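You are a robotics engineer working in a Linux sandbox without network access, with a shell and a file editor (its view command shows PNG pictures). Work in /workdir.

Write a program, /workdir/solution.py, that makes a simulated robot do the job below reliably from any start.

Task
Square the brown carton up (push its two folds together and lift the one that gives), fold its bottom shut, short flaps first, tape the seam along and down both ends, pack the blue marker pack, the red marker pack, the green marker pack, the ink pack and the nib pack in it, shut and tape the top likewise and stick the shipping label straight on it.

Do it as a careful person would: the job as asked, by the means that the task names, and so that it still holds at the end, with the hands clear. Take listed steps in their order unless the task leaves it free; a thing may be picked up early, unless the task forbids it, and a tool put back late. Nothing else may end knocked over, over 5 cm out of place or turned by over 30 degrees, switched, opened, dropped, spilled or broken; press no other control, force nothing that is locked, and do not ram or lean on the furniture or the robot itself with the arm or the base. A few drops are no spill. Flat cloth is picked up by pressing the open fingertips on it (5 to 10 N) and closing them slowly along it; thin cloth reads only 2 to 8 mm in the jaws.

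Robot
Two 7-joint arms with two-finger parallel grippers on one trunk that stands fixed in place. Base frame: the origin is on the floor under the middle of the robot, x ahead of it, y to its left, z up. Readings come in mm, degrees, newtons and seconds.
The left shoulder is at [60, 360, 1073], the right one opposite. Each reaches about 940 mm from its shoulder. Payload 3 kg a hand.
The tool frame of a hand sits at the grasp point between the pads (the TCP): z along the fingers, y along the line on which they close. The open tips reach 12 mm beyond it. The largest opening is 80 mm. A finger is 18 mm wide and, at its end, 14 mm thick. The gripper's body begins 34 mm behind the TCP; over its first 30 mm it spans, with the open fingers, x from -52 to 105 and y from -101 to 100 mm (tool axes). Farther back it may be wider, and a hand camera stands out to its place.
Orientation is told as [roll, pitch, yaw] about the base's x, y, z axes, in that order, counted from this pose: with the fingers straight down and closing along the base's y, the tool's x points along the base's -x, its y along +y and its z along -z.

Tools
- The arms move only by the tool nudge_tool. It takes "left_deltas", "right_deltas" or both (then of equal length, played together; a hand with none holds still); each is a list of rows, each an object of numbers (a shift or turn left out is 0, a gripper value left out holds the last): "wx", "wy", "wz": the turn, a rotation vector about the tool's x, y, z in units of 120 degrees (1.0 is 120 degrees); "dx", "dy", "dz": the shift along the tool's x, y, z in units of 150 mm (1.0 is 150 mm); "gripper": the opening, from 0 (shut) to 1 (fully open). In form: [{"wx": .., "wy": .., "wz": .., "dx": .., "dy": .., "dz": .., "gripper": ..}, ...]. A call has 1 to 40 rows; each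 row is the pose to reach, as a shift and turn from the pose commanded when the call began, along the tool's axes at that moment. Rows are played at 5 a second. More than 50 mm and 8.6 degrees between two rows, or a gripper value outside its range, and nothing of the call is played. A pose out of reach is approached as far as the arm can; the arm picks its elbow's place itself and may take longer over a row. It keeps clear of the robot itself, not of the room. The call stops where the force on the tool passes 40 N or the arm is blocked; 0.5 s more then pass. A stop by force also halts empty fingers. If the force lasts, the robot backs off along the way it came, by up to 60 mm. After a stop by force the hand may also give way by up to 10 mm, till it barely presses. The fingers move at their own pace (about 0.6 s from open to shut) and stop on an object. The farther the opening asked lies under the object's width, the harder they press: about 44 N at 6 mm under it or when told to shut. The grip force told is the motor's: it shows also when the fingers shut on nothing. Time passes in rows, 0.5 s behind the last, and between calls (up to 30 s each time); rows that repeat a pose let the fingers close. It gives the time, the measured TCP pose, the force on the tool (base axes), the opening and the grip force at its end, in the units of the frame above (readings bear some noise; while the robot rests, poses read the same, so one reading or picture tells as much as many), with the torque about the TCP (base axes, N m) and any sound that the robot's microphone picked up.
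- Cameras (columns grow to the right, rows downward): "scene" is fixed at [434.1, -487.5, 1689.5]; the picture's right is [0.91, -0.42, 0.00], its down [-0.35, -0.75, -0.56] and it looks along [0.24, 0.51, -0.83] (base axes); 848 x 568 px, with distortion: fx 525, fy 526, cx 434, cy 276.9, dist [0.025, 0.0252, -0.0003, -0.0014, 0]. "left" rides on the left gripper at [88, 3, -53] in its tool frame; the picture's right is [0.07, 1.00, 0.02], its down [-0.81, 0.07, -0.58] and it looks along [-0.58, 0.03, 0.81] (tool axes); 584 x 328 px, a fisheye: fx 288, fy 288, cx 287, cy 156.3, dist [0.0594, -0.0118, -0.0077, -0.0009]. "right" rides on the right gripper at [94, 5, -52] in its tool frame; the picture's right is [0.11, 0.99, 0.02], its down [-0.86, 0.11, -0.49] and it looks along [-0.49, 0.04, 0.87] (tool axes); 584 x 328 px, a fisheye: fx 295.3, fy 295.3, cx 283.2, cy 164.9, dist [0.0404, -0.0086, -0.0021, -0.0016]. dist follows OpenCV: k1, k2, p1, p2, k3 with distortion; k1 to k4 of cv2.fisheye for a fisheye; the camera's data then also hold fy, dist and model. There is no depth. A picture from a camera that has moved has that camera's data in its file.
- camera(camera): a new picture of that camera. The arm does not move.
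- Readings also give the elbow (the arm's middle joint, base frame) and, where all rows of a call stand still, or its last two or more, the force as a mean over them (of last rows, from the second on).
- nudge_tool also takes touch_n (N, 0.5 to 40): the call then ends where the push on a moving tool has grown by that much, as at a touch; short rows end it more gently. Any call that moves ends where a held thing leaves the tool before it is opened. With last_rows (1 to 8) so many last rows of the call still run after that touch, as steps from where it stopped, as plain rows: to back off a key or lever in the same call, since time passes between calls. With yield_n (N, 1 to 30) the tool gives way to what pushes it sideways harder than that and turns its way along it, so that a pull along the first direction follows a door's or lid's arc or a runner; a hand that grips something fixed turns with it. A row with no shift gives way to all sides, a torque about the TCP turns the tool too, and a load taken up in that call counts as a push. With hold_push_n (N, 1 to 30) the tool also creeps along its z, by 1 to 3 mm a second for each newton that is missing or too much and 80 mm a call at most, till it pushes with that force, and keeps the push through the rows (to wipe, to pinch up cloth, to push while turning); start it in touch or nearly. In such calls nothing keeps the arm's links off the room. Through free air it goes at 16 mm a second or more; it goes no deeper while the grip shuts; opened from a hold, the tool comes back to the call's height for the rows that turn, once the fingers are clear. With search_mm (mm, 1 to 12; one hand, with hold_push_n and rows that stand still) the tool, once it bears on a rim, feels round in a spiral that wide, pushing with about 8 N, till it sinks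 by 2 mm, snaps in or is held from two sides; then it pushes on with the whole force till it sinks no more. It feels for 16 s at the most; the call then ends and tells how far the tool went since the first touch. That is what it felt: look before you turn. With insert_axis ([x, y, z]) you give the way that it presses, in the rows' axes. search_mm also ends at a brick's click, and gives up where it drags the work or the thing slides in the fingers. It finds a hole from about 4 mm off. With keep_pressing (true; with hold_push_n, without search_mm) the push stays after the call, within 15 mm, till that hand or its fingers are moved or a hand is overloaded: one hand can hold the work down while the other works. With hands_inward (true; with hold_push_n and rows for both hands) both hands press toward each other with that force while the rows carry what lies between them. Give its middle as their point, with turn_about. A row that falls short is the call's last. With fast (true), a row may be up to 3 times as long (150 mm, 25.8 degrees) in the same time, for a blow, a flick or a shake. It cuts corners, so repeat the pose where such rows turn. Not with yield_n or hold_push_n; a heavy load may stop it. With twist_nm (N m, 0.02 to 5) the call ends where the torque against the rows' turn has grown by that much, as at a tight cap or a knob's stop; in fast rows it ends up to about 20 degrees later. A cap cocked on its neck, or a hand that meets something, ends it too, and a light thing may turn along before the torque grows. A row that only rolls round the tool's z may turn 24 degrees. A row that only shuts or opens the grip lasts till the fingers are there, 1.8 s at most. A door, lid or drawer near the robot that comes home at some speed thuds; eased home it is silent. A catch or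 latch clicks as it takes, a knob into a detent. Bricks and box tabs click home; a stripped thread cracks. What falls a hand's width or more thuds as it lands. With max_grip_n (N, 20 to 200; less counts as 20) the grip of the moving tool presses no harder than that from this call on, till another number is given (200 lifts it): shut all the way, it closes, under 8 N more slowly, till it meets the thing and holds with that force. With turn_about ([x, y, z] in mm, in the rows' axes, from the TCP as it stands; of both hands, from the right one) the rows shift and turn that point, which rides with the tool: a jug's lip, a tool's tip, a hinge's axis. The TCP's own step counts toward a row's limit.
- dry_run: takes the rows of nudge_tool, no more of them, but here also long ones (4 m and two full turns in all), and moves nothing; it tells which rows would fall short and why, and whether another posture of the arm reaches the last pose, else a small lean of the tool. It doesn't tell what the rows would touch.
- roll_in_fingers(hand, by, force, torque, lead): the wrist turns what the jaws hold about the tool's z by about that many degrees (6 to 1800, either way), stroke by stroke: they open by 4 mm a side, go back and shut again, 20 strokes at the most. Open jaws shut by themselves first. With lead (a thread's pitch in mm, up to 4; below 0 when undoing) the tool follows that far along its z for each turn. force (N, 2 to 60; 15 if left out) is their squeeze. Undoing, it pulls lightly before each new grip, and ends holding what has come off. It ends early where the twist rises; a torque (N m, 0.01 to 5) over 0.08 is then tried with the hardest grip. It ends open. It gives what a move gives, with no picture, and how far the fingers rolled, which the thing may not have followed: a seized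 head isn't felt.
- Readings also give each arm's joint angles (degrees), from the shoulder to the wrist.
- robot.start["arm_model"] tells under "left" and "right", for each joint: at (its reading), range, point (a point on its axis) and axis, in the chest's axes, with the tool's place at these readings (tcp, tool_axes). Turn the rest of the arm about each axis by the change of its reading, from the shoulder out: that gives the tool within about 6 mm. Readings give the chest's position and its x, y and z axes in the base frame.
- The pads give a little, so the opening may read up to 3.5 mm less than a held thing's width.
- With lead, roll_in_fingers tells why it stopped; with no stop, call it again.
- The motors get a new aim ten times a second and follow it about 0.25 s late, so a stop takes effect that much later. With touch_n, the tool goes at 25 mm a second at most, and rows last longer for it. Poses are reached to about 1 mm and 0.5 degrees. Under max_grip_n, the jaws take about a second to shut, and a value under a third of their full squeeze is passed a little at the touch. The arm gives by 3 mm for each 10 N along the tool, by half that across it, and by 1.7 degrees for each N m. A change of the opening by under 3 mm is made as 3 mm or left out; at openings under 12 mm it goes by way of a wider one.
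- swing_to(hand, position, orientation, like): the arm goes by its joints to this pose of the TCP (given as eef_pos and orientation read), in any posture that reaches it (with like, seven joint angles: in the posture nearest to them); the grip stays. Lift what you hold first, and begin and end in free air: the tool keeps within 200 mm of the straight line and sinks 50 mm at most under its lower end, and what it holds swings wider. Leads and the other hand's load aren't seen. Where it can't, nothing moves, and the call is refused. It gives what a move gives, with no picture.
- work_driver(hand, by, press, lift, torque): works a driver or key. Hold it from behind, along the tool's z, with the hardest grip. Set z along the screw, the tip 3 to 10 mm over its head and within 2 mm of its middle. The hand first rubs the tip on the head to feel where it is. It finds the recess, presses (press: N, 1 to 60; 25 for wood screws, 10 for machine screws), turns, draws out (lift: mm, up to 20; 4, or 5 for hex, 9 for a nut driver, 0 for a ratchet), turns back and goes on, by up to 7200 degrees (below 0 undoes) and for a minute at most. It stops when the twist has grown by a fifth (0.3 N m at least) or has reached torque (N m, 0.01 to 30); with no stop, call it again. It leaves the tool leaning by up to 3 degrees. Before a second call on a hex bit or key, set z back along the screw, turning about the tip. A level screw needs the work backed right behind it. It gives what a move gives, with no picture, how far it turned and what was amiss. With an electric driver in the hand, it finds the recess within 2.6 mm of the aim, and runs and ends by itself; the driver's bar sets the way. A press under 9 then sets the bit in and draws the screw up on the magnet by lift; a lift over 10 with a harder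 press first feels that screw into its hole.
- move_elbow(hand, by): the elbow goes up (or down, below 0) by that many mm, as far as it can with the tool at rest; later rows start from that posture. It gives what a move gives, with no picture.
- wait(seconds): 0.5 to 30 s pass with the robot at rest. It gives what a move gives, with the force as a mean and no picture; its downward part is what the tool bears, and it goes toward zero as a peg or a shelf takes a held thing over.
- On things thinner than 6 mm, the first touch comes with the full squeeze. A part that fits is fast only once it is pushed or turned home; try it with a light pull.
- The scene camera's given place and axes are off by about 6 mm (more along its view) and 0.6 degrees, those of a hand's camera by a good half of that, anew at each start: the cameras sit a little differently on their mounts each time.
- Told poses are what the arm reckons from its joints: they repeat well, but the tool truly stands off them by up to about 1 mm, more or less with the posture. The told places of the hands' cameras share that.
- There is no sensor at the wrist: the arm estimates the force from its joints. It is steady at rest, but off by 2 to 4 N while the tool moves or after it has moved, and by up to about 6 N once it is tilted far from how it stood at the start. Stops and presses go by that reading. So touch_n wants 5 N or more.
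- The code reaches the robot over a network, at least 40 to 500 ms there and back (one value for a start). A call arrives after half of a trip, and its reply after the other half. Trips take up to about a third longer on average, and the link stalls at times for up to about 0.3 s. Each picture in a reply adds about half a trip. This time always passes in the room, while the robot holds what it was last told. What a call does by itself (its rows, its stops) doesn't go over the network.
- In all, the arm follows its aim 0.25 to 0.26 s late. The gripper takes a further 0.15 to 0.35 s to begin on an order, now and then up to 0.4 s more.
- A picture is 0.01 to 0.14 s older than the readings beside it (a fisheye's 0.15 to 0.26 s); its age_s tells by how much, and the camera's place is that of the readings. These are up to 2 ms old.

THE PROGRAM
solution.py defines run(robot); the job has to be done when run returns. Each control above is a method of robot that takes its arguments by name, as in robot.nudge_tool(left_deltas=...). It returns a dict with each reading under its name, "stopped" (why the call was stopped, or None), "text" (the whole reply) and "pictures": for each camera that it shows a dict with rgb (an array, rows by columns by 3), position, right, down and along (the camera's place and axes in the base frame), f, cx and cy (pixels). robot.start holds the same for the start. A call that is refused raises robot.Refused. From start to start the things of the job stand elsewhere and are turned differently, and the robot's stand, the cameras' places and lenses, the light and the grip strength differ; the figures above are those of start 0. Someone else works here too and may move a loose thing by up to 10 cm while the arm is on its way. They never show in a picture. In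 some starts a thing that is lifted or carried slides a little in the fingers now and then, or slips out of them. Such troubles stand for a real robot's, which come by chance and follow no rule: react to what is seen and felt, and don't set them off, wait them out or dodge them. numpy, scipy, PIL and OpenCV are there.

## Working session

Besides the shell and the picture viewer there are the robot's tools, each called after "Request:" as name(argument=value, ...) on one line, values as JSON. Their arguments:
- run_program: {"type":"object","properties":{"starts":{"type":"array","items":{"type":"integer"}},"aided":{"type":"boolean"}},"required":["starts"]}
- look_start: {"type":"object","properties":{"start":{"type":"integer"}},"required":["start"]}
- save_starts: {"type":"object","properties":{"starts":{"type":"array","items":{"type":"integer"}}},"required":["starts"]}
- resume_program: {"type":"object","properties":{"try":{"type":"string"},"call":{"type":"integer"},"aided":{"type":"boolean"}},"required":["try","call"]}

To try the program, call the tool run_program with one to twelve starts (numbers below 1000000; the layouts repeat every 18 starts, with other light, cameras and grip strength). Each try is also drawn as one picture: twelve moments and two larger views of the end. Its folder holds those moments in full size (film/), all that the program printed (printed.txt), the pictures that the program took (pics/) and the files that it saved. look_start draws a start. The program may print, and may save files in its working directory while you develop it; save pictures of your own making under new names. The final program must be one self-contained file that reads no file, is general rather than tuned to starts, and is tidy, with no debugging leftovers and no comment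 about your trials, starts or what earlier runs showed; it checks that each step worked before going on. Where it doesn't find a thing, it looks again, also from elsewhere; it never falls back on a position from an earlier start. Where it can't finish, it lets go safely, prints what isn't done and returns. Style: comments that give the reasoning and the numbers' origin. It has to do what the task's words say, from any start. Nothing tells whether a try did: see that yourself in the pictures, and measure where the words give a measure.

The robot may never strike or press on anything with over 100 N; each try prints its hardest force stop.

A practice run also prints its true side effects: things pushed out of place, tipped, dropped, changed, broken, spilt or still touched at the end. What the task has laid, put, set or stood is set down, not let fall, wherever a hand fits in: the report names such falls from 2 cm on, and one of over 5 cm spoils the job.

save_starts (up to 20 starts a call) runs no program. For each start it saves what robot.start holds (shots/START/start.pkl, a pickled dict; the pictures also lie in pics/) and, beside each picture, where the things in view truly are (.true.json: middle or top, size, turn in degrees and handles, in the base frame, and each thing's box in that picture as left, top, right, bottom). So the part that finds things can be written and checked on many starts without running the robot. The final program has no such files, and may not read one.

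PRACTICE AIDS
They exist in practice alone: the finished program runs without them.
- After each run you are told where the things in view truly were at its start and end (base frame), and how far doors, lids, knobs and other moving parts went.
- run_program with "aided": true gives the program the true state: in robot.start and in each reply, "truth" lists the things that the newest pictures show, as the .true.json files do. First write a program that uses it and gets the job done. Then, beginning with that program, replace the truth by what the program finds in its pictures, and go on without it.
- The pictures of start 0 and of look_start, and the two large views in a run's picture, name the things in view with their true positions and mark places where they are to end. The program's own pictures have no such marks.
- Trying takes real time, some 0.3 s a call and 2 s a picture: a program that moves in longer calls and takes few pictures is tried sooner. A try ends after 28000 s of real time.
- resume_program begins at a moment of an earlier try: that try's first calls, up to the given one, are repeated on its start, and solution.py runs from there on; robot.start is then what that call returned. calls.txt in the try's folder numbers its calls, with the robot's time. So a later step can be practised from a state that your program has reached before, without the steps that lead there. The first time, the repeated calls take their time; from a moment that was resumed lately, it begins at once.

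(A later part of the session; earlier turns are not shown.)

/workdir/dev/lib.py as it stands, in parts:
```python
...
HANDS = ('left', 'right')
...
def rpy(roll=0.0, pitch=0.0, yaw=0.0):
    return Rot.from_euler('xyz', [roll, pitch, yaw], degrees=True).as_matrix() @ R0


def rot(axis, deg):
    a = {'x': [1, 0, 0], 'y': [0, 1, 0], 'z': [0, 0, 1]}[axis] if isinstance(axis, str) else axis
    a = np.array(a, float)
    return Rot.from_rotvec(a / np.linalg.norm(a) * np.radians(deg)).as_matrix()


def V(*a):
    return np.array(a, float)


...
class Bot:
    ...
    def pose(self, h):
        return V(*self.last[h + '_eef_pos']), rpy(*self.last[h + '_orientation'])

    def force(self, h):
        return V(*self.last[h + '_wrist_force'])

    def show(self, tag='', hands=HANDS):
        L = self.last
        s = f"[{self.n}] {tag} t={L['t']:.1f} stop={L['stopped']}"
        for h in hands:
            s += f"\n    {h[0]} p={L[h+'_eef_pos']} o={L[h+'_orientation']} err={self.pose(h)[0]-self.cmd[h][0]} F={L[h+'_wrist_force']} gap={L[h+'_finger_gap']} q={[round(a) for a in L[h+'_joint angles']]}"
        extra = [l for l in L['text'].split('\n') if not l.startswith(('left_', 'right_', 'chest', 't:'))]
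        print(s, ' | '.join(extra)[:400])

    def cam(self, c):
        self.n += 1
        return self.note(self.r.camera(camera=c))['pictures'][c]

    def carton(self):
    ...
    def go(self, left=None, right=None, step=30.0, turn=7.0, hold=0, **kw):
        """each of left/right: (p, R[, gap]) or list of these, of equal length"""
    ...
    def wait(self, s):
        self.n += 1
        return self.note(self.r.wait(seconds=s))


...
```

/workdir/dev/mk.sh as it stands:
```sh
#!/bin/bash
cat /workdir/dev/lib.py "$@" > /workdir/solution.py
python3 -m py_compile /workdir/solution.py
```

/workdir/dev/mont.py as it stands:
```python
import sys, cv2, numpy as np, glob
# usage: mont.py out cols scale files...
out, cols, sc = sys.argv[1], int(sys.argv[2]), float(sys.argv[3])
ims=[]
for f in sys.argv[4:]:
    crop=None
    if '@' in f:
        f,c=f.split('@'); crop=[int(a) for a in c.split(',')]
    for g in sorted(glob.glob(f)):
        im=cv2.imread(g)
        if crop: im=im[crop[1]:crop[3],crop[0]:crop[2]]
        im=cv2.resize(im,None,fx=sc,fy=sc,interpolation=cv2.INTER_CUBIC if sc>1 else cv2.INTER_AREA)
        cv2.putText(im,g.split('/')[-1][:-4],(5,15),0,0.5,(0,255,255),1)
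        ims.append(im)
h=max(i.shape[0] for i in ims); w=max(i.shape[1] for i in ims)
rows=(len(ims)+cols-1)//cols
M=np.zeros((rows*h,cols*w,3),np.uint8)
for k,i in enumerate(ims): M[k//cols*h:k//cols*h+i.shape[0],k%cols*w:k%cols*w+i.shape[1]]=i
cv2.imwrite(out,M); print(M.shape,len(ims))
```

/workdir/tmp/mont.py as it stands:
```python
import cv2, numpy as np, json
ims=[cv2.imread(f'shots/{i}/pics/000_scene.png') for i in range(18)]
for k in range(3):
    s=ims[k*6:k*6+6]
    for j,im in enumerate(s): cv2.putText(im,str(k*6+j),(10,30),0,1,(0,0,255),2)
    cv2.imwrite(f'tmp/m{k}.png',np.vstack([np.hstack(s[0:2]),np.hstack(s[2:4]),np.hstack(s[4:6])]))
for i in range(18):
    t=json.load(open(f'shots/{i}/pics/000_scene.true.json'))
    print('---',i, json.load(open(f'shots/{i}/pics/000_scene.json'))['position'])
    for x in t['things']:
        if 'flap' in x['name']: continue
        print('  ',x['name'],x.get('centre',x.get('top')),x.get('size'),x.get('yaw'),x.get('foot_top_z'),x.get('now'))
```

Request:
run_program(starts=[4], aided=true)

```text
start 4: the program ran to its end; ended at 26 s after 12 calls; force stops 0; side effects: order pack is still touched; picture: runs/004_start4/film.png
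truly, at the start (base frame, mm): brown carton middle [697.0, 52.0, 742.0], turned -89.0 degrees; marker pack middle [607.0, 320.0, 751.0], turned -87.0 degrees; brown carton inside top [652.0, 51.0, 818.0], turned -89.0 degrees; marker pack middle [704.0, 295.0, 751.0], turned -83.0 degrees; marker pack middle [810.0, 298.0, 751.0], turned -82.0 degrees; ink pack middle [891.0, 334.0, 760.0], turned -71.0 degrees; nib pack middle [883.0, 190.0, 760.0], turned -96.0 degrees; shipping label middle [764.0, -461.0, 815.0], turned -95.0 degrees; red tape gun middle [710.0, -317.0, 769.0], turned 1.0 degrees; brown carton back bottom flap middle [611.0, -100.0, 751.0], turned to 0.0 degrees (shut 90.0, open 0.0); brown carton back wall middle [700.0, -98.0, 751.0], turned to 178.0 degrees (shut 90.0, open 0.0); brown carton back top flap middle [789.0, -96.0, 751.0], turned to 0.0 degrees (shut 90.0, open 0.0); brown carton left bottom flap middle [611.0, 85.0, 748.0], turned to 0.0 degrees (shut 90.0, open 0.0); brown carton front bottom flap middle [608.0, 50.0, 742.0], turned to 0.0 degrees (shut 90.0, open 0.0); brown carton left wall middle [696.0, 87.0, 748.0], turned to 2.0 degrees (shut 90.0, open 0.0); label feeder middle [789.0, -463.0, 777.0], turned -95.0 degrees
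truly, at the end (base frame, mm): brown carton middle [697.0, 52.0, 742.0], turned -89.0 degrees; marker pack middle [607.0, 320.0, 751.0], turned -87.0 degrees; brown carton inside top [652.0, 51.0, 818.0], turned -89.0 degrees; marker pack middle [704.0, 288.0, 751.0], turned -83.0 degrees; marker pack middle [810.0, 298.0, 751.0], turned -82.0 degrees; ink pack middle [891.0, 334.0, 760.0], turned -71.0 degrees; nib pack middle [883.0, 190.0, 760.0], turned -96.0 degrees; shipping label middle [764.0, -461.0, 815.0], turned -95.0 degrees; brown carton left wall middle [696.0, 87.0, 748.0], turned to 2.0 degrees (shut 90.0, open 0.0); brown carton left bottom flap middle [611.0, 85.0, 748.0], turned to 0.0 degrees (shut 90.0, open 0.0); brown carton left top flap middle [781.0, 88.0, 748.0], turned to 0.0 degrees (shut 90.0, open 0.0); brown carton front bottom flap middle [608.0, 50.0, 742.0], turned to 0.0 degrees (shut 90.0, open 0.0); brown carton front top flap middle [786.0, 53.0, 742.0], turned to 0.0 degrees (shut 90.0, open 0.0); brown carton right wall middle [700.0, -133.0, 744.0], turned to 2.0 degrees (shut 90.0, open 0.0); brown carton back wall middle [700.0, -98.0, 751.0], turned to 178.0 degrees (shut 90.0, open 0.0); red tape gun middle [712.0, -301.0, 769.0], turned 1.0 degrees
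truly, parts that move: brown carton back bottom flap turns from 90 (shut) to 0 (open) degrees: 0 at the start, 0 to 0 on the way, 0 at the end; brown carton back wall turns from 90 (shut) to 0 (open) degrees: 178 at the start, 178 to 178 on the way, 178 at the end; brown carton back top flap turns from 90 (shut) to 0 (open) degrees: 0 at the start, 0 to 0 on the way, 0 at the end; brown carton left bottom flap turns from 90 (shut) to 0 (open) degrees: 0 at the start, 0 to 0 on the way, 0 at the end; brown carton front bottom flap turns from 90 (shut) to 0 (open) degrees: 0 at the start, 0 to 0 on the way, 0 at the end; brown carton left wall turns from 90 (shut) to 0 (open) degrees: 2 at the start, 2 to 2 on the way, 2 at the end; brown carton left top flap turns from 90 (shut) to 0 (open) degrees: 0 at the start, 0 to 0 on the way, 0 at the end; brown carton front top flap turns from 90 (shut) to 0 (open) degrees: 0 at the start, 0 to 0 on the way, 0 at the end
 c=[697.0, 52.0, 742.0] yaw=-89.0 tilt=0, front B=0, left B=0, left T=0, left wall=2
[6] arc 30 t=11.6 stop=None
    l p=[694.5, 177.8, 757.8] o=[0.1, -24.7, -88.9] err=[-0.3  0.6  0.7] F=[-2.6, 1.9, 3.1] gap=0.0 q=[-5, 48, 19, 102, 22, 29, -100]
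    r p=[700.9, -196.6, 823.2] o=[0.1, -15.1, 90.9] err=[-0.4  0.5 -0.6] F=[-0.6, -1.5, -0.5] gap=0.0 q=[-7, 40, 21, 103, 3, 36, -84] right joints allow a turn about the tool's z of: [230.0, -160.0]
    TRUTH back B=0, back T=0, back wall=178, body c=[697.0, 52.0, 742.0] yaw=-89.0 tilt=0, front B=0, left B=0, left T=0, left wall=2
[7] arc 60 t=15.4 stop=None
    l p=[694.5, 177.8, 757.8] o=[0.1, -24.7, -88.9] err=[-0.3  0.6  0.7] F=[-2.2, 1.7, 3.2] gap=0.0 q=[-5, 48, 19, 102, 22, 29, -100]
    r p=[700.0, -142.6, 877.3] o=[0.0, -15.1, 90.9] err=[-0.4  0.7 -0.3] F=[0.0, -0.7, 0.8] gap=0.0 q=[-3, 36, 22, 101, 3, 41, -79] right joints allow a turn about the tool's z of: [220.0, -160.0]
    TRUTH back B=0, back T=0, back wall=178, body c=[697.0, 52.0, 742.0] yaw=-89.0 tilt=0, front B=0, front T=0, left B=0, left T=0, left wall=2
[8] arc 75 t=17.6 stop=None
    l p=[694.5, 177.8, 757.8] o=[0.1, -24.7, -88.9] err=[-0.3  0.6  0.7] F=[-2.5, 1.7, 3.5] gap=0.0 q=[-5, 48, 19, 102, 22, 29, -100]
    r p=[699.7, -109.9, 891.3] o=[0.0, -15.1, 90.8] err=[-0.1  0.4 -0.3] F=[-1.2, -0.2, -0.5] gap=0.0 q=[-1, 36, 22, 99, 2, 43, -75] right joints allow a turn about the tool's z of: [220.0, -160.0]
    TRUTH back B=0, back T=0, back wall=178, body c=[697.0, 52.0, 742.0] yaw=-89.0 tilt=0, front B=0, front T=0, left B=0, left T=0, left wall=2
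    TRUTH back B=0, back T=0, back wall=178, body c=[697.0, 52.0, 742.0] yaw=-89.0 tilt=0, front B=0, front T=0, left B=0, left T=0, left wall=2
[10] released t=20.2 stop=None
    l p=[694.5, 177.8, 757.8] o=[0.1, -24.7, -88.9] err=[-0.3  0.6  0.7] F=[-2.6, 1.9, 3.3] gap=0.0 q=[-5, 48, 19, 102, 22, 29, -100]
    r p=[700.7, -179.3, 909.7] o=[0.0, -15.2, 90.8] err=[-0.3  0.5  0.4] F=[0.0, 1.9, 0.1] gap=0.0 q=[-8, 32, 23, 103, 4, 44, -82] right joints allow a turn about the tool's z of: [220.0, -160.0]
    TRUTH back B=0, back wall=178, body c=[697.0, 52.0, 742.0] yaw=-89.0 tilt=0, front B=0, front T=0, left B=0, left T=0, left wall=2
    TRUTH back B=0, back wall=178, body c=[697.0, 52.0, 742.0] yaw=-89.0 tilt=0, front B=0, front T=0, left B=0, left T=0, left wall=2
    TRUTH back B=0, back wall=178, body c=[697.0, 52.0, 742.0] yaw=-89.0 tilt=0, front B=0, front T=0, left B=0, left T=0, left wall=2
```

```bash
cd /workdir; head -12 runs/004_start4/printed.txt | cut -c1-170; python3 -c "
import cv2; im=cv2.imread('runs/004_start4/film.png'); print(im.shape)"
```

```text
[-0.   0.9 -0.4] [ 0.  -0.4 -0.9] [ 0.  -1.  -0.3] [-0.   0.3 -1. ]
[2] down t=5.7 stop=None
    l p=[694.4, 186.0, 758.5] o=[0.1, -24.9, -89.0] err=[-0.3  0.8  1.4] F=[-1.0, 1.9, 3.9] gap=0.0 q=[-6, 48, 19, 102, 22, 30, -101]
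    r p=[704.4, -232.7, 765.8] o=[-0.7, -12.2, 90.3] err=[ 2.4 -0.9 10.5] F=[-6.2, 0.5, 20.8] gap=0.0 q=[-6, 46, 16, 102, 1, 31, -85] left joints allow a turn about the t
    TRUTH back T=0, back wall=178, body c=[697.0, 52.0, 742.0] yaw=-89.0 tilt=0, front B=0, front T=0, left B=0, left T=0, left wall=2
    TRUTH back T=0, back wall=178, body c=[697.0, 52.0, 742.0] yaw=-89.0 tilt=0, front B=0, front T=0, left B=0, left T=0, left wall=2
[4] touch t=7.1 stop=None
    l p=[694.2, 177.9, 758.0] o=[0.1, -24.8, -89.0] err=[-0.6  0.7  0.9] F=[-2.8, 2.9, 3.2] gap=0.0 q=[-5, 48, 19, 102, 22, 29, -100]
    r p=[705.4, -225.8, 765.8] o=[-0.7, -12.1, 90.8] err=[ 3.6 -2.  10.5] F=[-1.4, -3.5, 18.3] gap=0.0 q=[-5, 46, 16, 102, 0, 32, -85] left joints allow a turn about the 
    TRUTH back T=0, back wall=178, body c=[697.0, 52.0, 742.0] yaw=-89.0 tilt=0, front B=0, front T=0, left B=0, left T=0, left wall=2
[5] arc 10 t=8.8 stop=None
    l p=[694.5, 177.8, 757.8] o=[0.1, -24.7, -88.9] err=[-0.3  0.6  0.7] F=[-2.6, 2.0, 3.3] gap=0.0 q=[-5, 48, 19, 102, 22, 29, -100]
(1000, 1280, 3)
```

View /workdir/runs/004_start4/film.png

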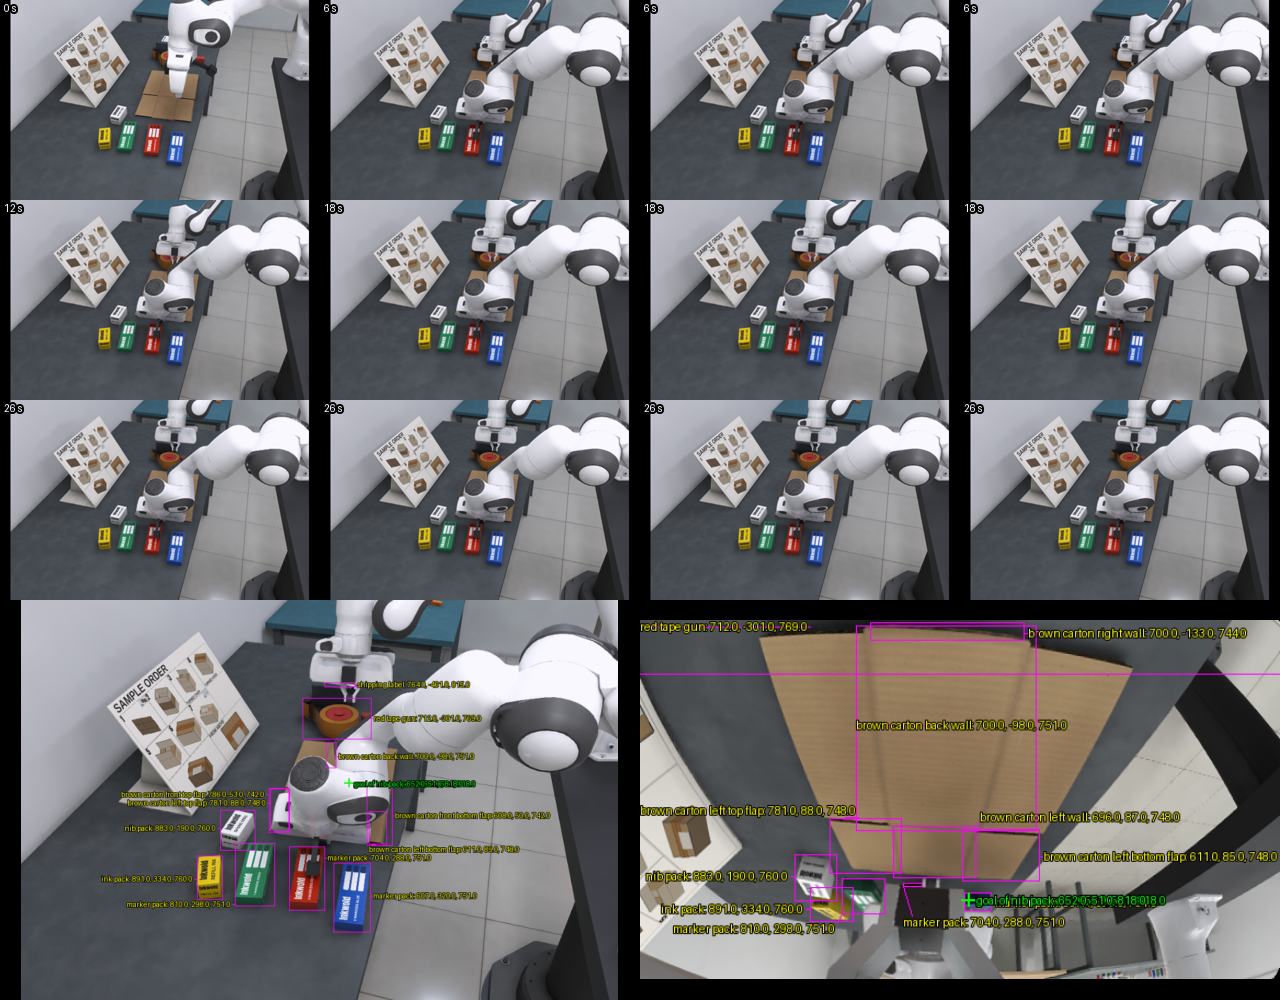

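```bash
cd /workdir; cat > dev/exp3.py <<'E'
import builtins
LOG=open('log.txt','w')
def print(*a):
    builtins.print(*a,file=LOG,flush=True)
def tipped(R, tip, off=(0,0,12)):
    return tip - R @ np.array(off, float)
def run(robot):
    b = Bot(robot)
    c = b.truth['brown carton']
    z0 = c['foot_top_z'][0]
    yaw = c['yaw'] + 90
    Rz = rot('z', yaw)
    O = V(c['centre'][0], c['centre'][1], z0)
    W = lambda x, y, z: O + Rz @ V(x, y, z)
    RL = Rz @ rot('x', -15) @ rpy(0, 0, -90)
    RR = Rz @ rot('x', 0) @ rpy(0, 0, -90)
    PL = lambda y, z: tipped(RL, W(0, y, z), (-9, 0, 12))
    PR = lambda y, z: tipped(RR, W(0, y, z), (9, 0, 12))
    b.go(left=(PL(120, 120), RL, 0), right=(PR(-270, 120), RR, 0))
    b.go(left=(PL(120, 6.5), RL), right=(PR(-270, 4), RR), step=15)
    b.show('down'); b.carton()
    for y in (-264,-262,-260,-258):
        b.go(left=(PL(112, 6.5), RL), right=(PR(y, 4), RR), step=3, hold=3)
        b.show('touch'); b.carton()
    for a0, a1 in ((2, 10), (10, 30), (30, 55)):
        b.go(right=[(PR(-110 - 148*np.cos(np.radians(a)), -1 + 148*np.sin(np.radians(a))), RR) for a in np.arange(a0, a1+1, 2)], step=10, hold=3)
        b.show(f'arc {a1}'); b.carton()
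    b.cam('scene'); b.cam('left'); b.cam('right')
    RL = Rz @ rot('x', -50) @ rpy(0, 0, -90)
    b.go(left=(PL(112-40, 75), RL), step=10, hold=3)
    b.show('left up'); b.carton()
    for a in (65,75,85,90):
        b.go(left=(PL(114-75/np.tan(np.radians(a)), 75), RL), right=(PR(-110 - 148*np.cos(np.radians(a)), -1 + 148*np.sin(np.radians(a))), RR), step=6, hold=3)
        b.show(f'arc {a}'); b.carton()
    for a in (80,70,60,50,40,30):
        b.go(right=(PR(-112 - 148*np.cos(np.radians(a)), -1 + 148*np.sin(np.radians(a))), RR), step=6, hold=3)
        b.show(f'arc {a}', ['right']); b.carton()
    b.go(right=(PR(-280, 100), RR), step=10)
    b.show('released'); b.carton()
    b.wait(10); b.carton()
E
dev/mk.sh dev/exp3.py
```

```text
(no output)
```

Request:
run_program(starts=[4], aided=true)

```text
start 4: the program ran to its end; ended at 59 s after 25 calls; force stops 0; side effects: none; picture: runs/005_start4/film.png
truly, at the start (base frame, mm): brown carton middle [697.0, 52.0, 742.0], turned -89.0 degrees; marker pack middle [607.0, 320.0, 751.0], turned -87.0 degrees; brown carton inside top [652.0, 51.0, 818.0], turned -89.0 degrees; marker pack middle [704.0, 295.0, 751.0], turned -83.0 degrees; marker pack middle [810.0, 298.0, 751.0], turned -82.0 degrees; ink pack middle [891.0, 334.0, 760.0], turned -71.0 degrees; nib pack middle [883.0, 190.0, 760.0], turned -96.0 degrees; shipping label middle [764.0, -461.0, 815.0], turned -95.0 degrees; red tape gun middle [710.0, -317.0, 769.0], turned 1.0 degrees; brown carton back bottom flap middle [611.0, -100.0, 751.0], turned to 0.0 degrees (shut 90.0, open 0.0); brown carton back wall middle [700.0, -98.0, 751.0], turned to 178.0 degrees (shut 90.0, open 0.0); brown carton back top flap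 middle [789.0, -96.0, 751.0], turned to 0.0 degrees (shut 90.0, open 0.0); brown carton left bottom flap middle [611.0, 85.0, 748.0], turned to 0.0 degrees (shut 90.0, open 0.0); brown carton front bottom flap middle [608.0, 50.0, 742.0], turned to 0.0 degrees (shut 90.0, open 0.0); brown carton left wall middle [696.0, 87.0, 748.0], turned to 2.0 degrees (shut 90.0, open 0.0); label feeder middle [789.0, -463.0, 777.0], turned -95.0 degrees
truly, at the end (base frame, mm): brown carton middle [697.0, 53.0, 742.0], turned -89.0 degrees; marker pack middle [607.0, 320.0, 751.0], turned -87.0 degrees; marker pack middle [704.0, 295.0, 751.0], turned -83.0 degrees; marker pack middle [810.0, 298.0, 751.0], turned -82.0 degrees; ink pack middle [891.0, 334.0, 760.0], turned -71.0 degrees; nib pack middle [883.0, 190.0, 760.0], turned -96.0 degrees; shipping label middle [764.0, -461.0, 815.0], turned -95.0 degrees; brown carton left wall middle [696.0, 88.0, 748.0], turned to 2.0 degrees (shut 90.0, open 0.0); red tape gun middle [710.0, -317.0, 769.0], turned 1.0 degrees; brown carton left bottom flap middle [612.0, 87.0, 748.0], turned to 0.0 degrees (shut 90.0, open 0.0); brown carton left top flap middle [781.0, 90.0, 748.0], turned to 0.0 degrees (shut 90.0, open 0.0); brown carton front bottom flap middle [608.0, 52.0, 742.0], turned to 0.0 degrees (shut 90.0, open 0.0); brown carton front top flap middle [786.0, 55.0, 742.0], turned to -0.0 degrees (shut 90.0, open 0.0); brown carton back wall middle [700.0, -97.0, 751.0], turned to 178.0 degrees (shut 90.0, open 0.0); brown carton back top flap middle [788.0, -95.0, 751.0], turned to 0.0 degrees (shut 90.0, open 0.0); brown carton back bottom flap middle [611.0, -98.0, 751.0], turned to 0.0 degrees (shut 90.0, open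 0.0)
truly, parts that move: brown carton back bottom flap turns from 90 (shut) to 0 (open) degrees: 0 at the start, 0 to 0 on the way, 0 at the end; brown carton back wall turns from 90 (shut) to 0 (open) degrees: 178 at the start, 178 to 178 on the way, 178 at the end; brown carton back top flap turns from 90 (shut) to 0 (open) degrees: 0 at the start, 0 to 0 on the way, 0 at the end; brown carton left bottom flap turns from 90 (shut) to 0 (open) degrees: 0 at the start, 0 to 0 on the way, 0 at the end; brown carton front bottom flap turns from 90 (shut) to 0 (open) degrees: 0 at the start, 0 to 0 on the way, 0 at the end; brown carton left wall turns from 90 (shut) to 0 (open) degrees: 2 at the start, 2 to 2 on the way, 2 at the end; brown carton left top flap turns from 90 (shut) to 0 (open) degrees: 0 at the start, 0 to 0 on the way, 0 at the end; brown carton front top flap turns from 90 (shut) to 0 (open) degrees: -0 at the start, -0 to -0 on the way, -0 at the end
```

```bash
cd /workdir; cat > dev/log.sh <<'E'
#!/bin/bash
d=$(ls -d /workdir/runs/* | tail -1); echo $d
sed -E 's/ (left|right) joints allow.*//; s/ o=\[[^]]*\]//; s/ q=\[[^]]*\]//; s/ stop=None//' $d/log.txt
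E
chmod +x dev/log.sh; dev/log.sh | sed -E 's/(back|front|left|right) [BT]=-?0,? ?//g; s/ p=\[[^]]*\]//; s/ gap=0.0//' | tr -d '\n' | sed -E 's/\[([0-9]+)\] /\n\1 /g; s/  +/ /g'
```

```text
/workdir/runs/005_start4
2 down t=5.5 l err=[-0.1 0.5 0.5] F=[-0.8, 0.5, 1.4] r err=[0.3 1. 0.3] F=[-2.4, 0.1, 2.5] TRUTH back wall=178, body c=[697.0, 52.0, 742.0] yaw=-89.0 tilt=0, left wall=2
3 touch t=7.3 l err=[-0. 0.3 -0.1] F=[-0.5, 1.5, 0.3] r err=[ 0.3 -0. 0.1] F=[-3.0, 0.5, 1.3] TRUTH back wall=178, body c=[697.0, 52.0, 742.0] yaw=-89.0 tilt=0, left wall=2
4 touch t=8.7 l err=[-0. 0.3 -0.1] F=[-0.6, 1.5, 0.3] r err=[-0.2 0.3 -0.2] F=[-1.9, -0.9, 1.6] TRUTH back wall=178, body c=[697.0, 52.0, 742.0] yaw=-89.0 tilt=0, left wall=2
5 touch t=10.2 l err=[-0. 0.4 -0.1] F=[-0.6, 1.5, 0.4] r err=[0.3 0.5 0.2] F=[-0.7, -0.6, 2.2] TRUTH back wall=178, body c=[697.0, 53.0, 742.0] yaw=-89.0 tilt=0, left wall=2
6 touch t=11.6 l err=[-0. 0.4 -0.1] F=[-0.6, 1.5, 0.3] r err=[0.1 0.3 0. ] F=[0.2, -0.6, 1.9] TRUTH back wall=178, body c=[697.0, 55.0, 742.0] yaw=-89.0 tilt=0, left wall=2
7 arc 10 t=13.8 l err=[-0. 0.4 -0.1] F=[-0.4, 1.7, 0.1] r err=[ 0.3 0.7 -0.4] F=[-0.5, -0.2, -0.7] TRUTH back wall=178, body c=[697.0, 55.0, 742.0] yaw=-89.0 tilt=0, left wall=2
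8 arc 30 t=17.3 l err=[-0. 0.4 -0.1] F=[-0.4, 1.5, 0.1] r err=[-0. 0.3 0.1] F=[-0.5, 0.0, 0.2] TRUTH back wall=178, body c=[697.0, 54.0, 742.0] yaw=-89.0 tilt=0, left wall=2
9 arc 55 t=21.1 l err=[-0. 0.4 -0.1] F=[-0.7, 0.8, 0.1] r err=[ 0.3 0.5 -0.3] F=[-0.1, -0.3, 0.8] TRUTH back wall=178, body c=[697.0, 54.0, 742.0] yaw=-89.0 tilt=0, left wall=2
13 left up t=24.6 l err=[0.3 0.1 0.6] F=[-2.4, 2.0, 1.3] r err=[ 0.2 0.5 -0.3] F=[-0.1, 1.9, 1.4] TRUTH back wall=178, body c=[697.0, 53.0, 742.0] yaw=-89.0 tilt=0, left wall=2
14 arc 65 t=26.8 l err=[-0.6 0. 0.1] F=[-2.8, 1.3, 2.9] r err=[0. 0.5 0.2] F=[0.0, 0.3, 0.7] TRUTH back wall=178, body c=[697.0, 53.0, 742.0] yaw=-89.0 tilt=0, left wall=2
15 arc 75 t=29.1 l err=[ 0. 0.1 -0.3] F=[-3.6, 0.2, 1.6] r err=[ 0.1 0.5 -0.1] F=[-1.2, -1.1, 0.7] TRUTH back wall=178, body c=[697.0, 53.0, 742.0] yaw=-89.0 tilt=0, left wall=2
16 arc 85 t=31.3 l err=[-0.6 0. -0.1] F=[-2.6, 1.0, 1.6] r err=[0.4 0.3 0.1] F=[-1.5, -0.4, 3.0] TRUTH back wall=178, body c=[697.0, 53.0, 742.0] yaw=-89.0 tilt=0, left wall=2
17 arc 90 t=33.1 l err=[-0.1 0.3 -0.6] F=[-1.6, 1.2, 2.5] r err=[-0.1 0.7 -0.3] F=[-2.3, -0.4, 1.3] TRUTH back wall=178, body c=[697.0, 53.0, 742.0] yaw=-89.0 tilt=0, left wall=2
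18 arc 80 t=35.4 r err=[0. 0.6 0.3] F=[-2.0, -0.3, -0.4] TRUTH back wall=178, body c=[697.0, 53.0, 742.0] yaw=-89.0 tilt=0, left wall=2
19 arc 70 t=37.6 r err=[0. 0.5 0.2] F=[-1.5, 0.1, 2.4] TRUTH back wall=178, body c=[697.0, 53.0, 742.0] yaw=-89.0 tilt=0, left wall=2
20 arc 60 t=39.9 r err=[-0.1 0.3 0.6] F=[-1.2, 1.0, 2.5] TRUTH back wall=178, body c=[697.0, 53.0, 742.0] yaw=-89.0 tilt=0, left wall=2
21 arc 50 t=42.1 r err=[ 0.5 0.3 -0.3] F=[-2.4, 1.7, 2.3] TRUTH back wall=178, body c=[697.0, 53.0, 742.0] yaw=-89.0 tilt=0, left wall=2
22 arc 40 t=44.3 r err=[-0.1 0.8 -0. ] F=[1.1, 0.9, 3.2] TRUTH back wall=178, body c=[697.0, 53.0, 742.0] yaw=-89.0 tilt=0, left wall=2
23 arc 30 t=46.6 r err=[ 0.5 0.6 -0.1] F=[-1.3, 0.4, 2.1] TRUTH back wall=178, body c=[697.0, 53.0, 742.0] yaw=-89.0 tilt=0, left wall=2
24 released t=48.2 l err=[-0. 0.2 -0.7] F=[-2.4, 1.2, 2.3] r err=[0.5 0.3 0.2] F=[-0.1, 1.0, 0.9] TRUTH back wall=178, body c=[697.0, 53.0, 742.0] yaw=-89.0 tilt=0, left wall=2 TRUTH back wall=178, body c=[697.0, 53.0, 742.0] yaw=-89.0 tilt=0, left wall=2
```

```bash
cd /workdir; cat >> dev/lib.py <<'E'

import builtins
LOG = []
def print(*a):
    if __name__ == 'lib':
        return builtins.print(*a)
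    if not LOG:
        LOG.append(open('log.txt', 'w'))
    builtins.print(*a, file=LOG[0], flush=True)


def tipped(R, tip, off=(0, 0, 12)):
    return tip - R @ np.array(off, float)


def brief(b, tag):
    T = {x['name']: x for x in b.fresh}
    c = T.get('brown carton')
    s = f"{b.n} {tag} t={b.last['t']:.0f}" + (f" STOP {b.last['stopped']}" if b.last['stopped'] else '')
    for h in HANDS:
        s += f" {h[0]}F={np.round(b.force(h)).astype(int).tolist()} e={np.linalg.norm(b.pose(h)[0]-b.cmd[h][0]):.1f} g={b.last[h+'_finger_gap']:.1f}".replace(', ', ',')
    if c:
        s += f" c={[round(a) for a in c['centre']]} yaw={c['yaw']:.0f} tilt={c['tilt']}".replace(', ', ',')
    for n, x in sorted(T.items()):
        if 'now' in x and (abs(x['now']) > 1.5) and not ('back wall' in n and 'brown carton left wall' in T):
            s += ' ' + ''.join(w[0] for w in n.split()[2:4]) + f"={x['now']:.0f}"
    print(s)

E
cat > dev/exp3.py <<'E'
def run(robot):
    b = Bot(robot)
    z0 = 740
    Rz = rot('z', 1)
    O = V(697,52, z0)
    W = lambda x, y, z: O + Rz @ V(x, y, z)
    RL = Rz @ rot('x', -15) @ rpy(0, 0, -90)
    RR = Rz @ rot('x', 0) @ rpy(0, 0, -90)
    PL = lambda y, z: tipped(RL, W(0, y, z), (-9, 0, 12))
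    PR = lambda y, z: tipped(RR, W(0, y, z), (9, 0, 12))
    f0=None
    for y in range(-264,-240,2):
        b.go(left=(PL(110, 6), RL), right=(PR(y, 2.5), RR), step=3, hold=3)
        brief(b,f'touch {y}')
        if f0 is None: f0=b.force('left')
        if b.force('left')[1]-f0[1]>6 or b.truth['brown carton left wall']['now']>4: break
    b.cam('left')
    r=-110-y
    for a0, a1 in ((1, 5),(5,11), (11, 31), (31, 55)):
        b.go(right=[(PR(-110 - r*np.cos(np.radians(a)), 2.5 + r*np.sin(np.radians(a))), RR) for a in np.arange(a0, a1+1, 2)], step=10, hold=3)
        brief(b,f'arc {a1}')
    b.cam('scene'); b.cam('left'); b.cam('right')
    if b.truth['brown carton left wall']['now']<20: return
    RL = Rz @ rot('x', -50) @ rpy(0, 0, -90)
    b.go(left=(PL(112-40, 75), RL), step=10, hold=3)
    brief(b,'left up')
    for a in (65,75,85,90):
        b.go(left=(PL(114-75/np.tan(np.radians(a)), 75), RL), right=(PR(-110 - r*np.cos(np.radians(a)), r*np.sin(np.radians(a))), RR), step=6, hold=3)
        brief(b,f'arc {a}')
    for a in (80,70,60,50,40,30):
        b.go(right=(PR(-112 - r*np.cos(np.radians(a)), r*np.sin(np.radians(a))), RR), step=6, hold=3)
        brief(b,f'arc {a}')
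    b.go(right=(PR(-280, 100), RR), step=10)
    brief(b,'released')
    b.wait(10); brief(b,'wait')
E
dev/mk.sh dev/exp3.py
```

```text
(no output)
```

Request:
resume_program(try="005_start4", call=2, aided=true)

```text
start 4: the program ran to its end; ended at 27 s after 15 calls; force stops 1, the hardest at 41 N; side effects: none; picture: runs/006_start4/film.png
truly, at the start (base frame, mm): brown carton middle [697.0, 52.0, 742.0], turned -89.0 degrees; marker pack middle [607.0, 320.0, 751.0], turned -87.0 degrees; brown carton inside top [652.0, 51.0, 818.0], turned -89.0 degrees; marker pack middle [704.0, 295.0, 751.0], turned -83.0 degrees; marker pack middle [810.0, 298.0, 751.0], turned -82.0 degrees; ink pack middle [891.0, 334.0, 760.0], turned -71.0 degrees; nib pack middle [883.0, 190.0, 760.0], turned -96.0 degrees; shipping label middle [764.0, -461.0, 815.0], turned -95.0 degrees; red tape gun middle [710.0, -317.0, 769.0], turned 1.0 degrees; brown carton back bottom flap middle [611.0, -100.0, 751.0], turned to 0.0 degrees (shut 90.0, open 0.0); brown carton back wall middle [700.0, -98.0, 751.0], turned to 178.0 degrees (shut 90.0, open 0.0); brown carton back top flap middle [789.0, -96.0, 751.0], turned to 0.0 degrees (shut 90.0, open 0.0); brown carton left bottom flap middle [611.0, 85.0, 748.0], turned to 0.0 degrees (shut 90.0, open 0.0); brown carton front bottom flap middle [608.0, 50.0, 742.0], turned to 0.0 degrees (shut 90.0, open 0.0); brown carton left wall middle [696.0, 87.0, 748.0], turned to 2.0 degrees (shut 90.0, open 0.0); label feeder middle [789.0, -463.0, 777.0], turned -95.0 degrees
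truly, at the end (base frame, mm): brown carton middle [699.0, 69.0, 742.0], turned -89.0 degrees; marker pack middle [607.0, 320.0, 751.0], turned -87.0 degrees; marker pack middle [704.0, 295.0, 751.0], turned -83.0 degrees; marker pack middle [810.0, 298.0, 751.0], turned -82.0 degrees; ink pack middle [891.0, 334.0, 760.0], turned -71.0 degrees; nib pack middle [883.0, 190.0, 760.0], turned -96.0 degrees; shipping label middle [764.0, -461.0, 815.0], turned -95.0 degrees; brown carton left wall middle [698.0, 104.0, 748.0], turned to 2.0 degrees (shut 90.0, open 0.0); brown carton left top flap middle [783.0, 106.0, 748.0], turned to 0.2 degrees (shut 90.0, open 0.0); brown carton left bottom flap middle [614.0, 102.0, 748.0], turned to 0.2 degrees (shut 90.0, open 0.0); brown carton front top flap middle [788.0, 71.0, 742.0], turned to 0.1 degrees (shut 90.0, open 0.0); brown carton front bottom flap middle [611.0, 66.0, 742.0], turned to 0.1 degrees (shut 90.0, open 0.0); brown carton back wall middle [703.0, -81.0, 751.0], turned to 178.0 degrees (shut 90.0, open 0.0); red tape gun middle [710.0, -317.0, 769.0], turned 1.0 degrees; brown carton back bottom flap middle [614.0, -83.0, 751.0], turned to 0.4 degrees (shut 90.0, open 0.0); brown carton back top flap middle [792.0, -79.0, 751.0], turned to 0.4 degrees (shut 90.0, open 0.0)
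truly, parts that move: brown carton back bottom flap turns from 90 (shut) to 0 (open) degrees: 0 at the start, 0 to 0.4 on the way, 0.4 at the end; brown carton back wall turns from 90 (shut) to 0 (open) degrees: 178 at the start, 178 to 178 on the way, 178 at the end; brown carton back top flap turns from 90 (shut) to 0 (open) degrees: 0 at the start, 0 to 0.4 on the way, 0.4 at the end; brown carton left bottom flap turns from 90 (shut) to 0 (open) degrees: 0 at the start, 0 to 0.2 on the way, 0.2 at the end; brown carton front bottom flap turns from 90 (shut) to 0 (open) degrees: 0 at the start, 0 to 0.1 on the way, 0.1 at the end; brown carton left wall turns from 90 (shut) to 0 (open) degrees: 2 at the start, 2 to 2 on the way, 2 at the end; brown carton left top flap turns from 90 (shut) to 0 (open) degrees: 0 at the start, 0 to 0.2 on the way, 0.2 at the end; brown carton front top flap turns from 90 (shut) to 0 (open) degrees: 0 at the start, 0 to 0.1 on the way, 0.1 at the end
```

```bash
cd /workdir; dev/log.sh; d=$(ls -d runs/* | tail -1); ls $d/pics/*.png
```

```text
/workdir/runs/006_start4
1 touch -264 t=8 lF=[-1,2,0] e=0.4 g=0.0 rF=[-2,1,2] e=1.1 g=0.0 c=[697,52,742] yaw=-89 tilt=0 lw=2
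2 touch -262 t=9 lF=[-1,2,1] e=0.4 g=0.0 rF=[-3,-1,1] e=1.1 g=0.0 c=[697,52,742] yaw=-89 tilt=0 lw=2
3 touch -260 t=10 lF=[-1,2,1] e=0.4 g=0.0 rF=[-2,-1,2] e=1.0 g=0.0 c=[697,52,742] yaw=-89 tilt=0 lw=2
4 touch -258 t=12 lF=[-1,4,1] e=0.7 g=0.0 rF=[-1,-3,0] e=1.4 g=0.0 c=[697,53,742] yaw=-89 tilt=0 lw=2
5 touch -256 t=13 lF=[-1,5,0] e=1.2 g=0.0 rF=[-2,-5,0] e=2.4 g=0.0 c=[697,54,742] yaw=-89 tilt=0 lw=2
6 touch -254 t=15 lF=[-2,7,0] e=2.4 g=0.0 rF=[-2,-7,1] e=3.0 g=0.0 c=[697,55,742] yaw=-89 tilt=0 lw=2
7 touch -252 t=16 lF=[-1,8,0] e=3.2 g=0.0 rF=[-1,-8,1] e=4.1 g=0.0 c=[697,56,742] yaw=-89 tilt=0 lw=2
9 arc 5 t=18 lF=[-2,9,0] e=3.5 g=0.0 rF=[-2,-6,0] e=3.9 g=0.0 c=[697,56,746] yaw=-89 tilt=2 lw=2
10 arc 11 t=20 lF=[-2,10,0] e=4.3 g=0.0 rF=[-1,-8,1] e=4.5 g=0.0 c=[697,57,750] yaw=-89 tilt=4 lw=2
11 arc 31 t=24 lF=[-2,17,1] e=9.3 g=0.0 rF=[0,-18,5] e=10.4 g=0.0 c=[698,64,764] yaw=-89 tilt=11 lw=2
12 arc 55 t=27 STOP stopped in row 12 (right hand): the force on the tool passed its limit at 41 N (the readings are from after the stop); the commanded pose is now the measured one lF=[-2,0,0] e=17.2 g=0.0 rF=[0,0,2] e=0.0 g=9.9 c=[699,69,744] yaw=-89 tilt=1 lw=2
runs/006_start4/pics/012_left.png
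runs/006_start4/pics/019_scene.png
runs/006_start4/pics/020_left.png
runs/006_start4/pics/021_right.png
```

```bash
cd /workdir; python3 dev/mont.py tmp/a.png 2 1.4 'runs/006_start4/pics/012_left.png' 'runs/006_start4/pics/020_left.png'
```

```text
(459, 1636, 3) 2
```

View /workdir/tmp/a.png

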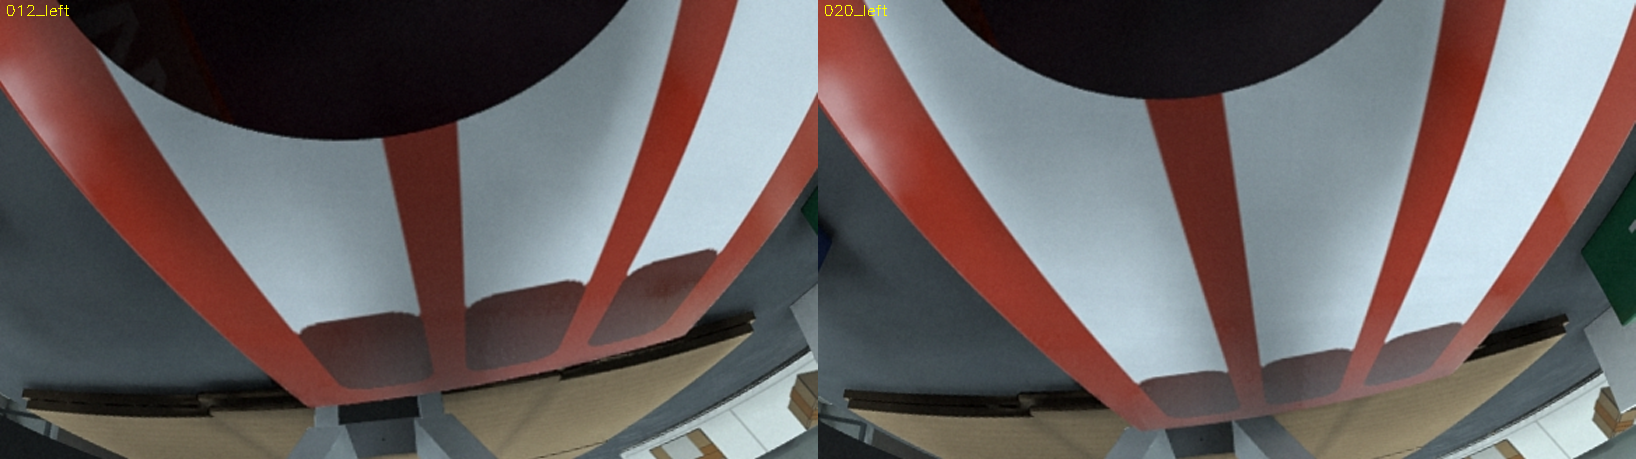

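```bash
cd /workdir; cat > dev/exp3.py <<'E'
def variant(b, name, leanL, leanR, zl, zr, steps):
    print('==', name)
    c = b.truth['brown carton']
    z0 = 740
    Rz = rot('z', c['yaw']+90)
    O = V(c['centre'][0], c['centre'][1], z0)
    W = lambda x, y, z: O + Rz @ V(x, y, z)
    RL = Rz @ rot('x', -leanL) @ rpy(0, 0, 90)
    RR = Rz @ rot('x', leanR) @ rpy(0, 0, -90)
    PL = lambda y, z: tipped(RL, W(0, y, z), (9, 0, 12))
    PR = lambda y, z: tipped(RR, W(0, y, z), (9, 0, 12))
    b.go(left=(PL(118, 100), RL, 0), right=(PR(-268, 100), RR, 0))
    b.go(left=(PL(118, zl), RL), right=(PR(-268, zr), RR), step=15)
    for sq, ha, hc in steps:
        d = (370 - np.sqrt(370**2 - (ha-hc)**2) + sq)/2
        b.go(left=(PL(110-d, zl+ha), RL), right=(PR(-260+d, zr+hc), RR), step=4, hold=3)
        brief(b, f'{sq} {ha} {hc}')
        if b.truth['brown carton left wall']['now']>6 or b.last['stopped']: break
    b.go(left=(PL(110-d/2, zl), RL), right=(PR(-260+d/2, zr), RR), step=8)
    b.go(left=[(PL(116, zl), RL),(PL(116, 100), RL)], right=[(PR(-266, zr), RR),(PR(-266, 100), RR)], step=8)
    brief(b,'released')
def run(robot):
    b = Bot(robot)
    variant(b,'liftA',0,0,2,2,[(8,0,0),(8,15,0),(8,40,0),(16,40,0),(24,40,0),(32,40,0)])
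    variant(b,'squeeze liftA',0,0,2,2,[(15,0,0),(30,0,0),(30,5,0),(30,15,0),(30,30,0)])
    variant(b,'squeeze liftC',0,0,2,2,[(15,0,0),(30,0,0),(30,0,5),(30,0,15),(30,0,30)])
    variant(b,'both',0,0,2,2,[(8,0,0),(8,20,20),(16,20,20),(24,20,20),(32,20,20)])
    variant(b,'lean liftA',12,0,4,2,[(8,0,0),(8,15,0),(8,40,0),(16,40,0),(24,40,0),(32,40,0)])
    variant(b,'lean liftC',12,0,3,2,[(8,0,0),(8,0,15),(16,0,15),(24,0,15),(32,0,15)])
E
dev/mk.sh dev/exp3.py
```

```text
(no output)
```

Request:
run_program(starts=[4], aided=true)

```text
start 4: the program ran to its end; ended at 104 s after 53 calls; force stops 1, the hardest at 40 N; side effects: none; picture: runs/007_start4/film.png
truly, at the start (base frame, mm): brown carton middle [697.0, 52.0, 742.0], turned -89.0 degrees; marker pack middle [607.0, 320.0, 751.0], turned -87.0 degrees; brown carton inside top [652.0, 51.0, 818.0], turned -89.0 degrees; marker pack middle [704.0, 295.0, 751.0], turned -83.0 degrees; marker pack middle [810.0, 298.0, 751.0], turned -82.0 degrees; ink pack middle [891.0, 334.0, 760.0], turned -71.0 degrees; nib pack middle [883.0, 190.0, 760.0], turned -96.0 degrees; shipping label middle [764.0, -461.0, 815.0], turned -95.0 degrees; red tape gun middle [710.0, -317.0, 769.0], turned 1.0 degrees; brown carton back bottom flap middle [611.0, -100.0, 751.0], turned to 0.0 degrees (shut 90.0, open 0.0); brown carton back wall middle [700.0, -98.0, 751.0], turned to 178.0 degrees (shut 90.0, open 0.0); brown carton back top flap middle [789.0, -96.0, 751.0], turned to 0.0 degrees (shut 90.0, open 0.0); brown carton left bottom flap middle [611.0, 85.0, 748.0], turned to 0.0 degrees (shut 90.0, open 0.0); brown carton front bottom flap middle [608.0, 50.0, 742.0], turned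 to 0.0 degrees (shut 90.0, open 0.0); brown carton left wall middle [696.0, 87.0, 748.0], turned to 2.0 degrees (shut 90.0, open 0.0); label feeder middle [789.0, -463.0, 777.0], turned -95.0 degrees
truly, at the end (base frame, mm): brown carton middle [698.0, 55.0, 742.0], turned -88.0 degrees; marker pack middle [607.0, 320.0, 751.0], turned -87.0 degrees; brown carton inside top [653.0, 54.0, 818.0], turned -88.0 degrees; marker pack middle [704.0, 295.0, 751.0], turned -83.0 degrees; marker pack middle [810.0, 298.0, 751.0], turned -82.0 degrees; ink pack middle [891.0, 334.0, 760.0], turned -71.0 degrees; nib pack middle [883.0, 190.0, 760.0], turned -96.0 degrees; shipping label middle [764.0, -461.0, 815.0], turned -95.0 degrees; red tape gun middle [710.0, -317.0, 769.0], turned 1.0 degrees; brown carton left wall middle [697.0, 90.0, 748.0], turned to 2.0 degrees (shut 90.0, open 0.0); brown carton back wall middle [702.0, -95.0, 751.0], turned to 178.0 degrees (shut 90.0, open 0.0); brown carton left top flap middle [782.0, 93.0, 748.0], turned to -0.0 degrees (shut 90.0, open 0.0); brown carton left bottom flap middle [612.0, 88.0, 748.0], turned to -0.0 degrees (shut 90.0, open 0.0); brown carton back bottom flap middle [613.0, -97.0, 751.0], turned to -0.0 degrees (shut 90.0, open 0.0); brown carton back top flap middle [790.0, -92.0, 751.0], turned to -0.0 degrees (shut 90.0, open 0.0); brown carton front top flap middle [786.0, 58.0, 742.0], turned to 0.0 degrees (shut 90.0, open 0.0)
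truly, parts that move: brown carton back bottom flap turns from 90 (shut) to 0 (open) degrees: 0 at the start, 0 to 0 on the way, -0 at the end; brown carton back wall turns from 90 (shut) to 0 (open) degrees: 178 at the start, 165.7 to 178 on the way, 178 at the end; brown carton back top flap turns from 90 (shut) to 0 (open) degrees: 0 at the start, 0 to 0 on the way, -0 at the end; brown carton left bottom flap turns from 90 (shut) to 0 (open) degrees: 0 at the start, 0 to 0 on the way, -0 at the end; brown carton front bottom flap turns from 90 (shut) to 0 (open) degrees: 0 at the start, 0 to 0 on the way, -0 at the end; brown carton left wall turns from 90 (shut) to 0 (open) degrees: 2 at the start, 2 to 14.3 on the way, 2 at the end; brown carton left top flap turns from 90 (shut) to 0 (open) degrees: 0 at the start, 0 to 0 on the way, -0 at the end; brown carton front top flap turns from 90 (shut) to 0 (open) degrees: 0 at the start, 0 to 0 on the way, 0 at the end
```

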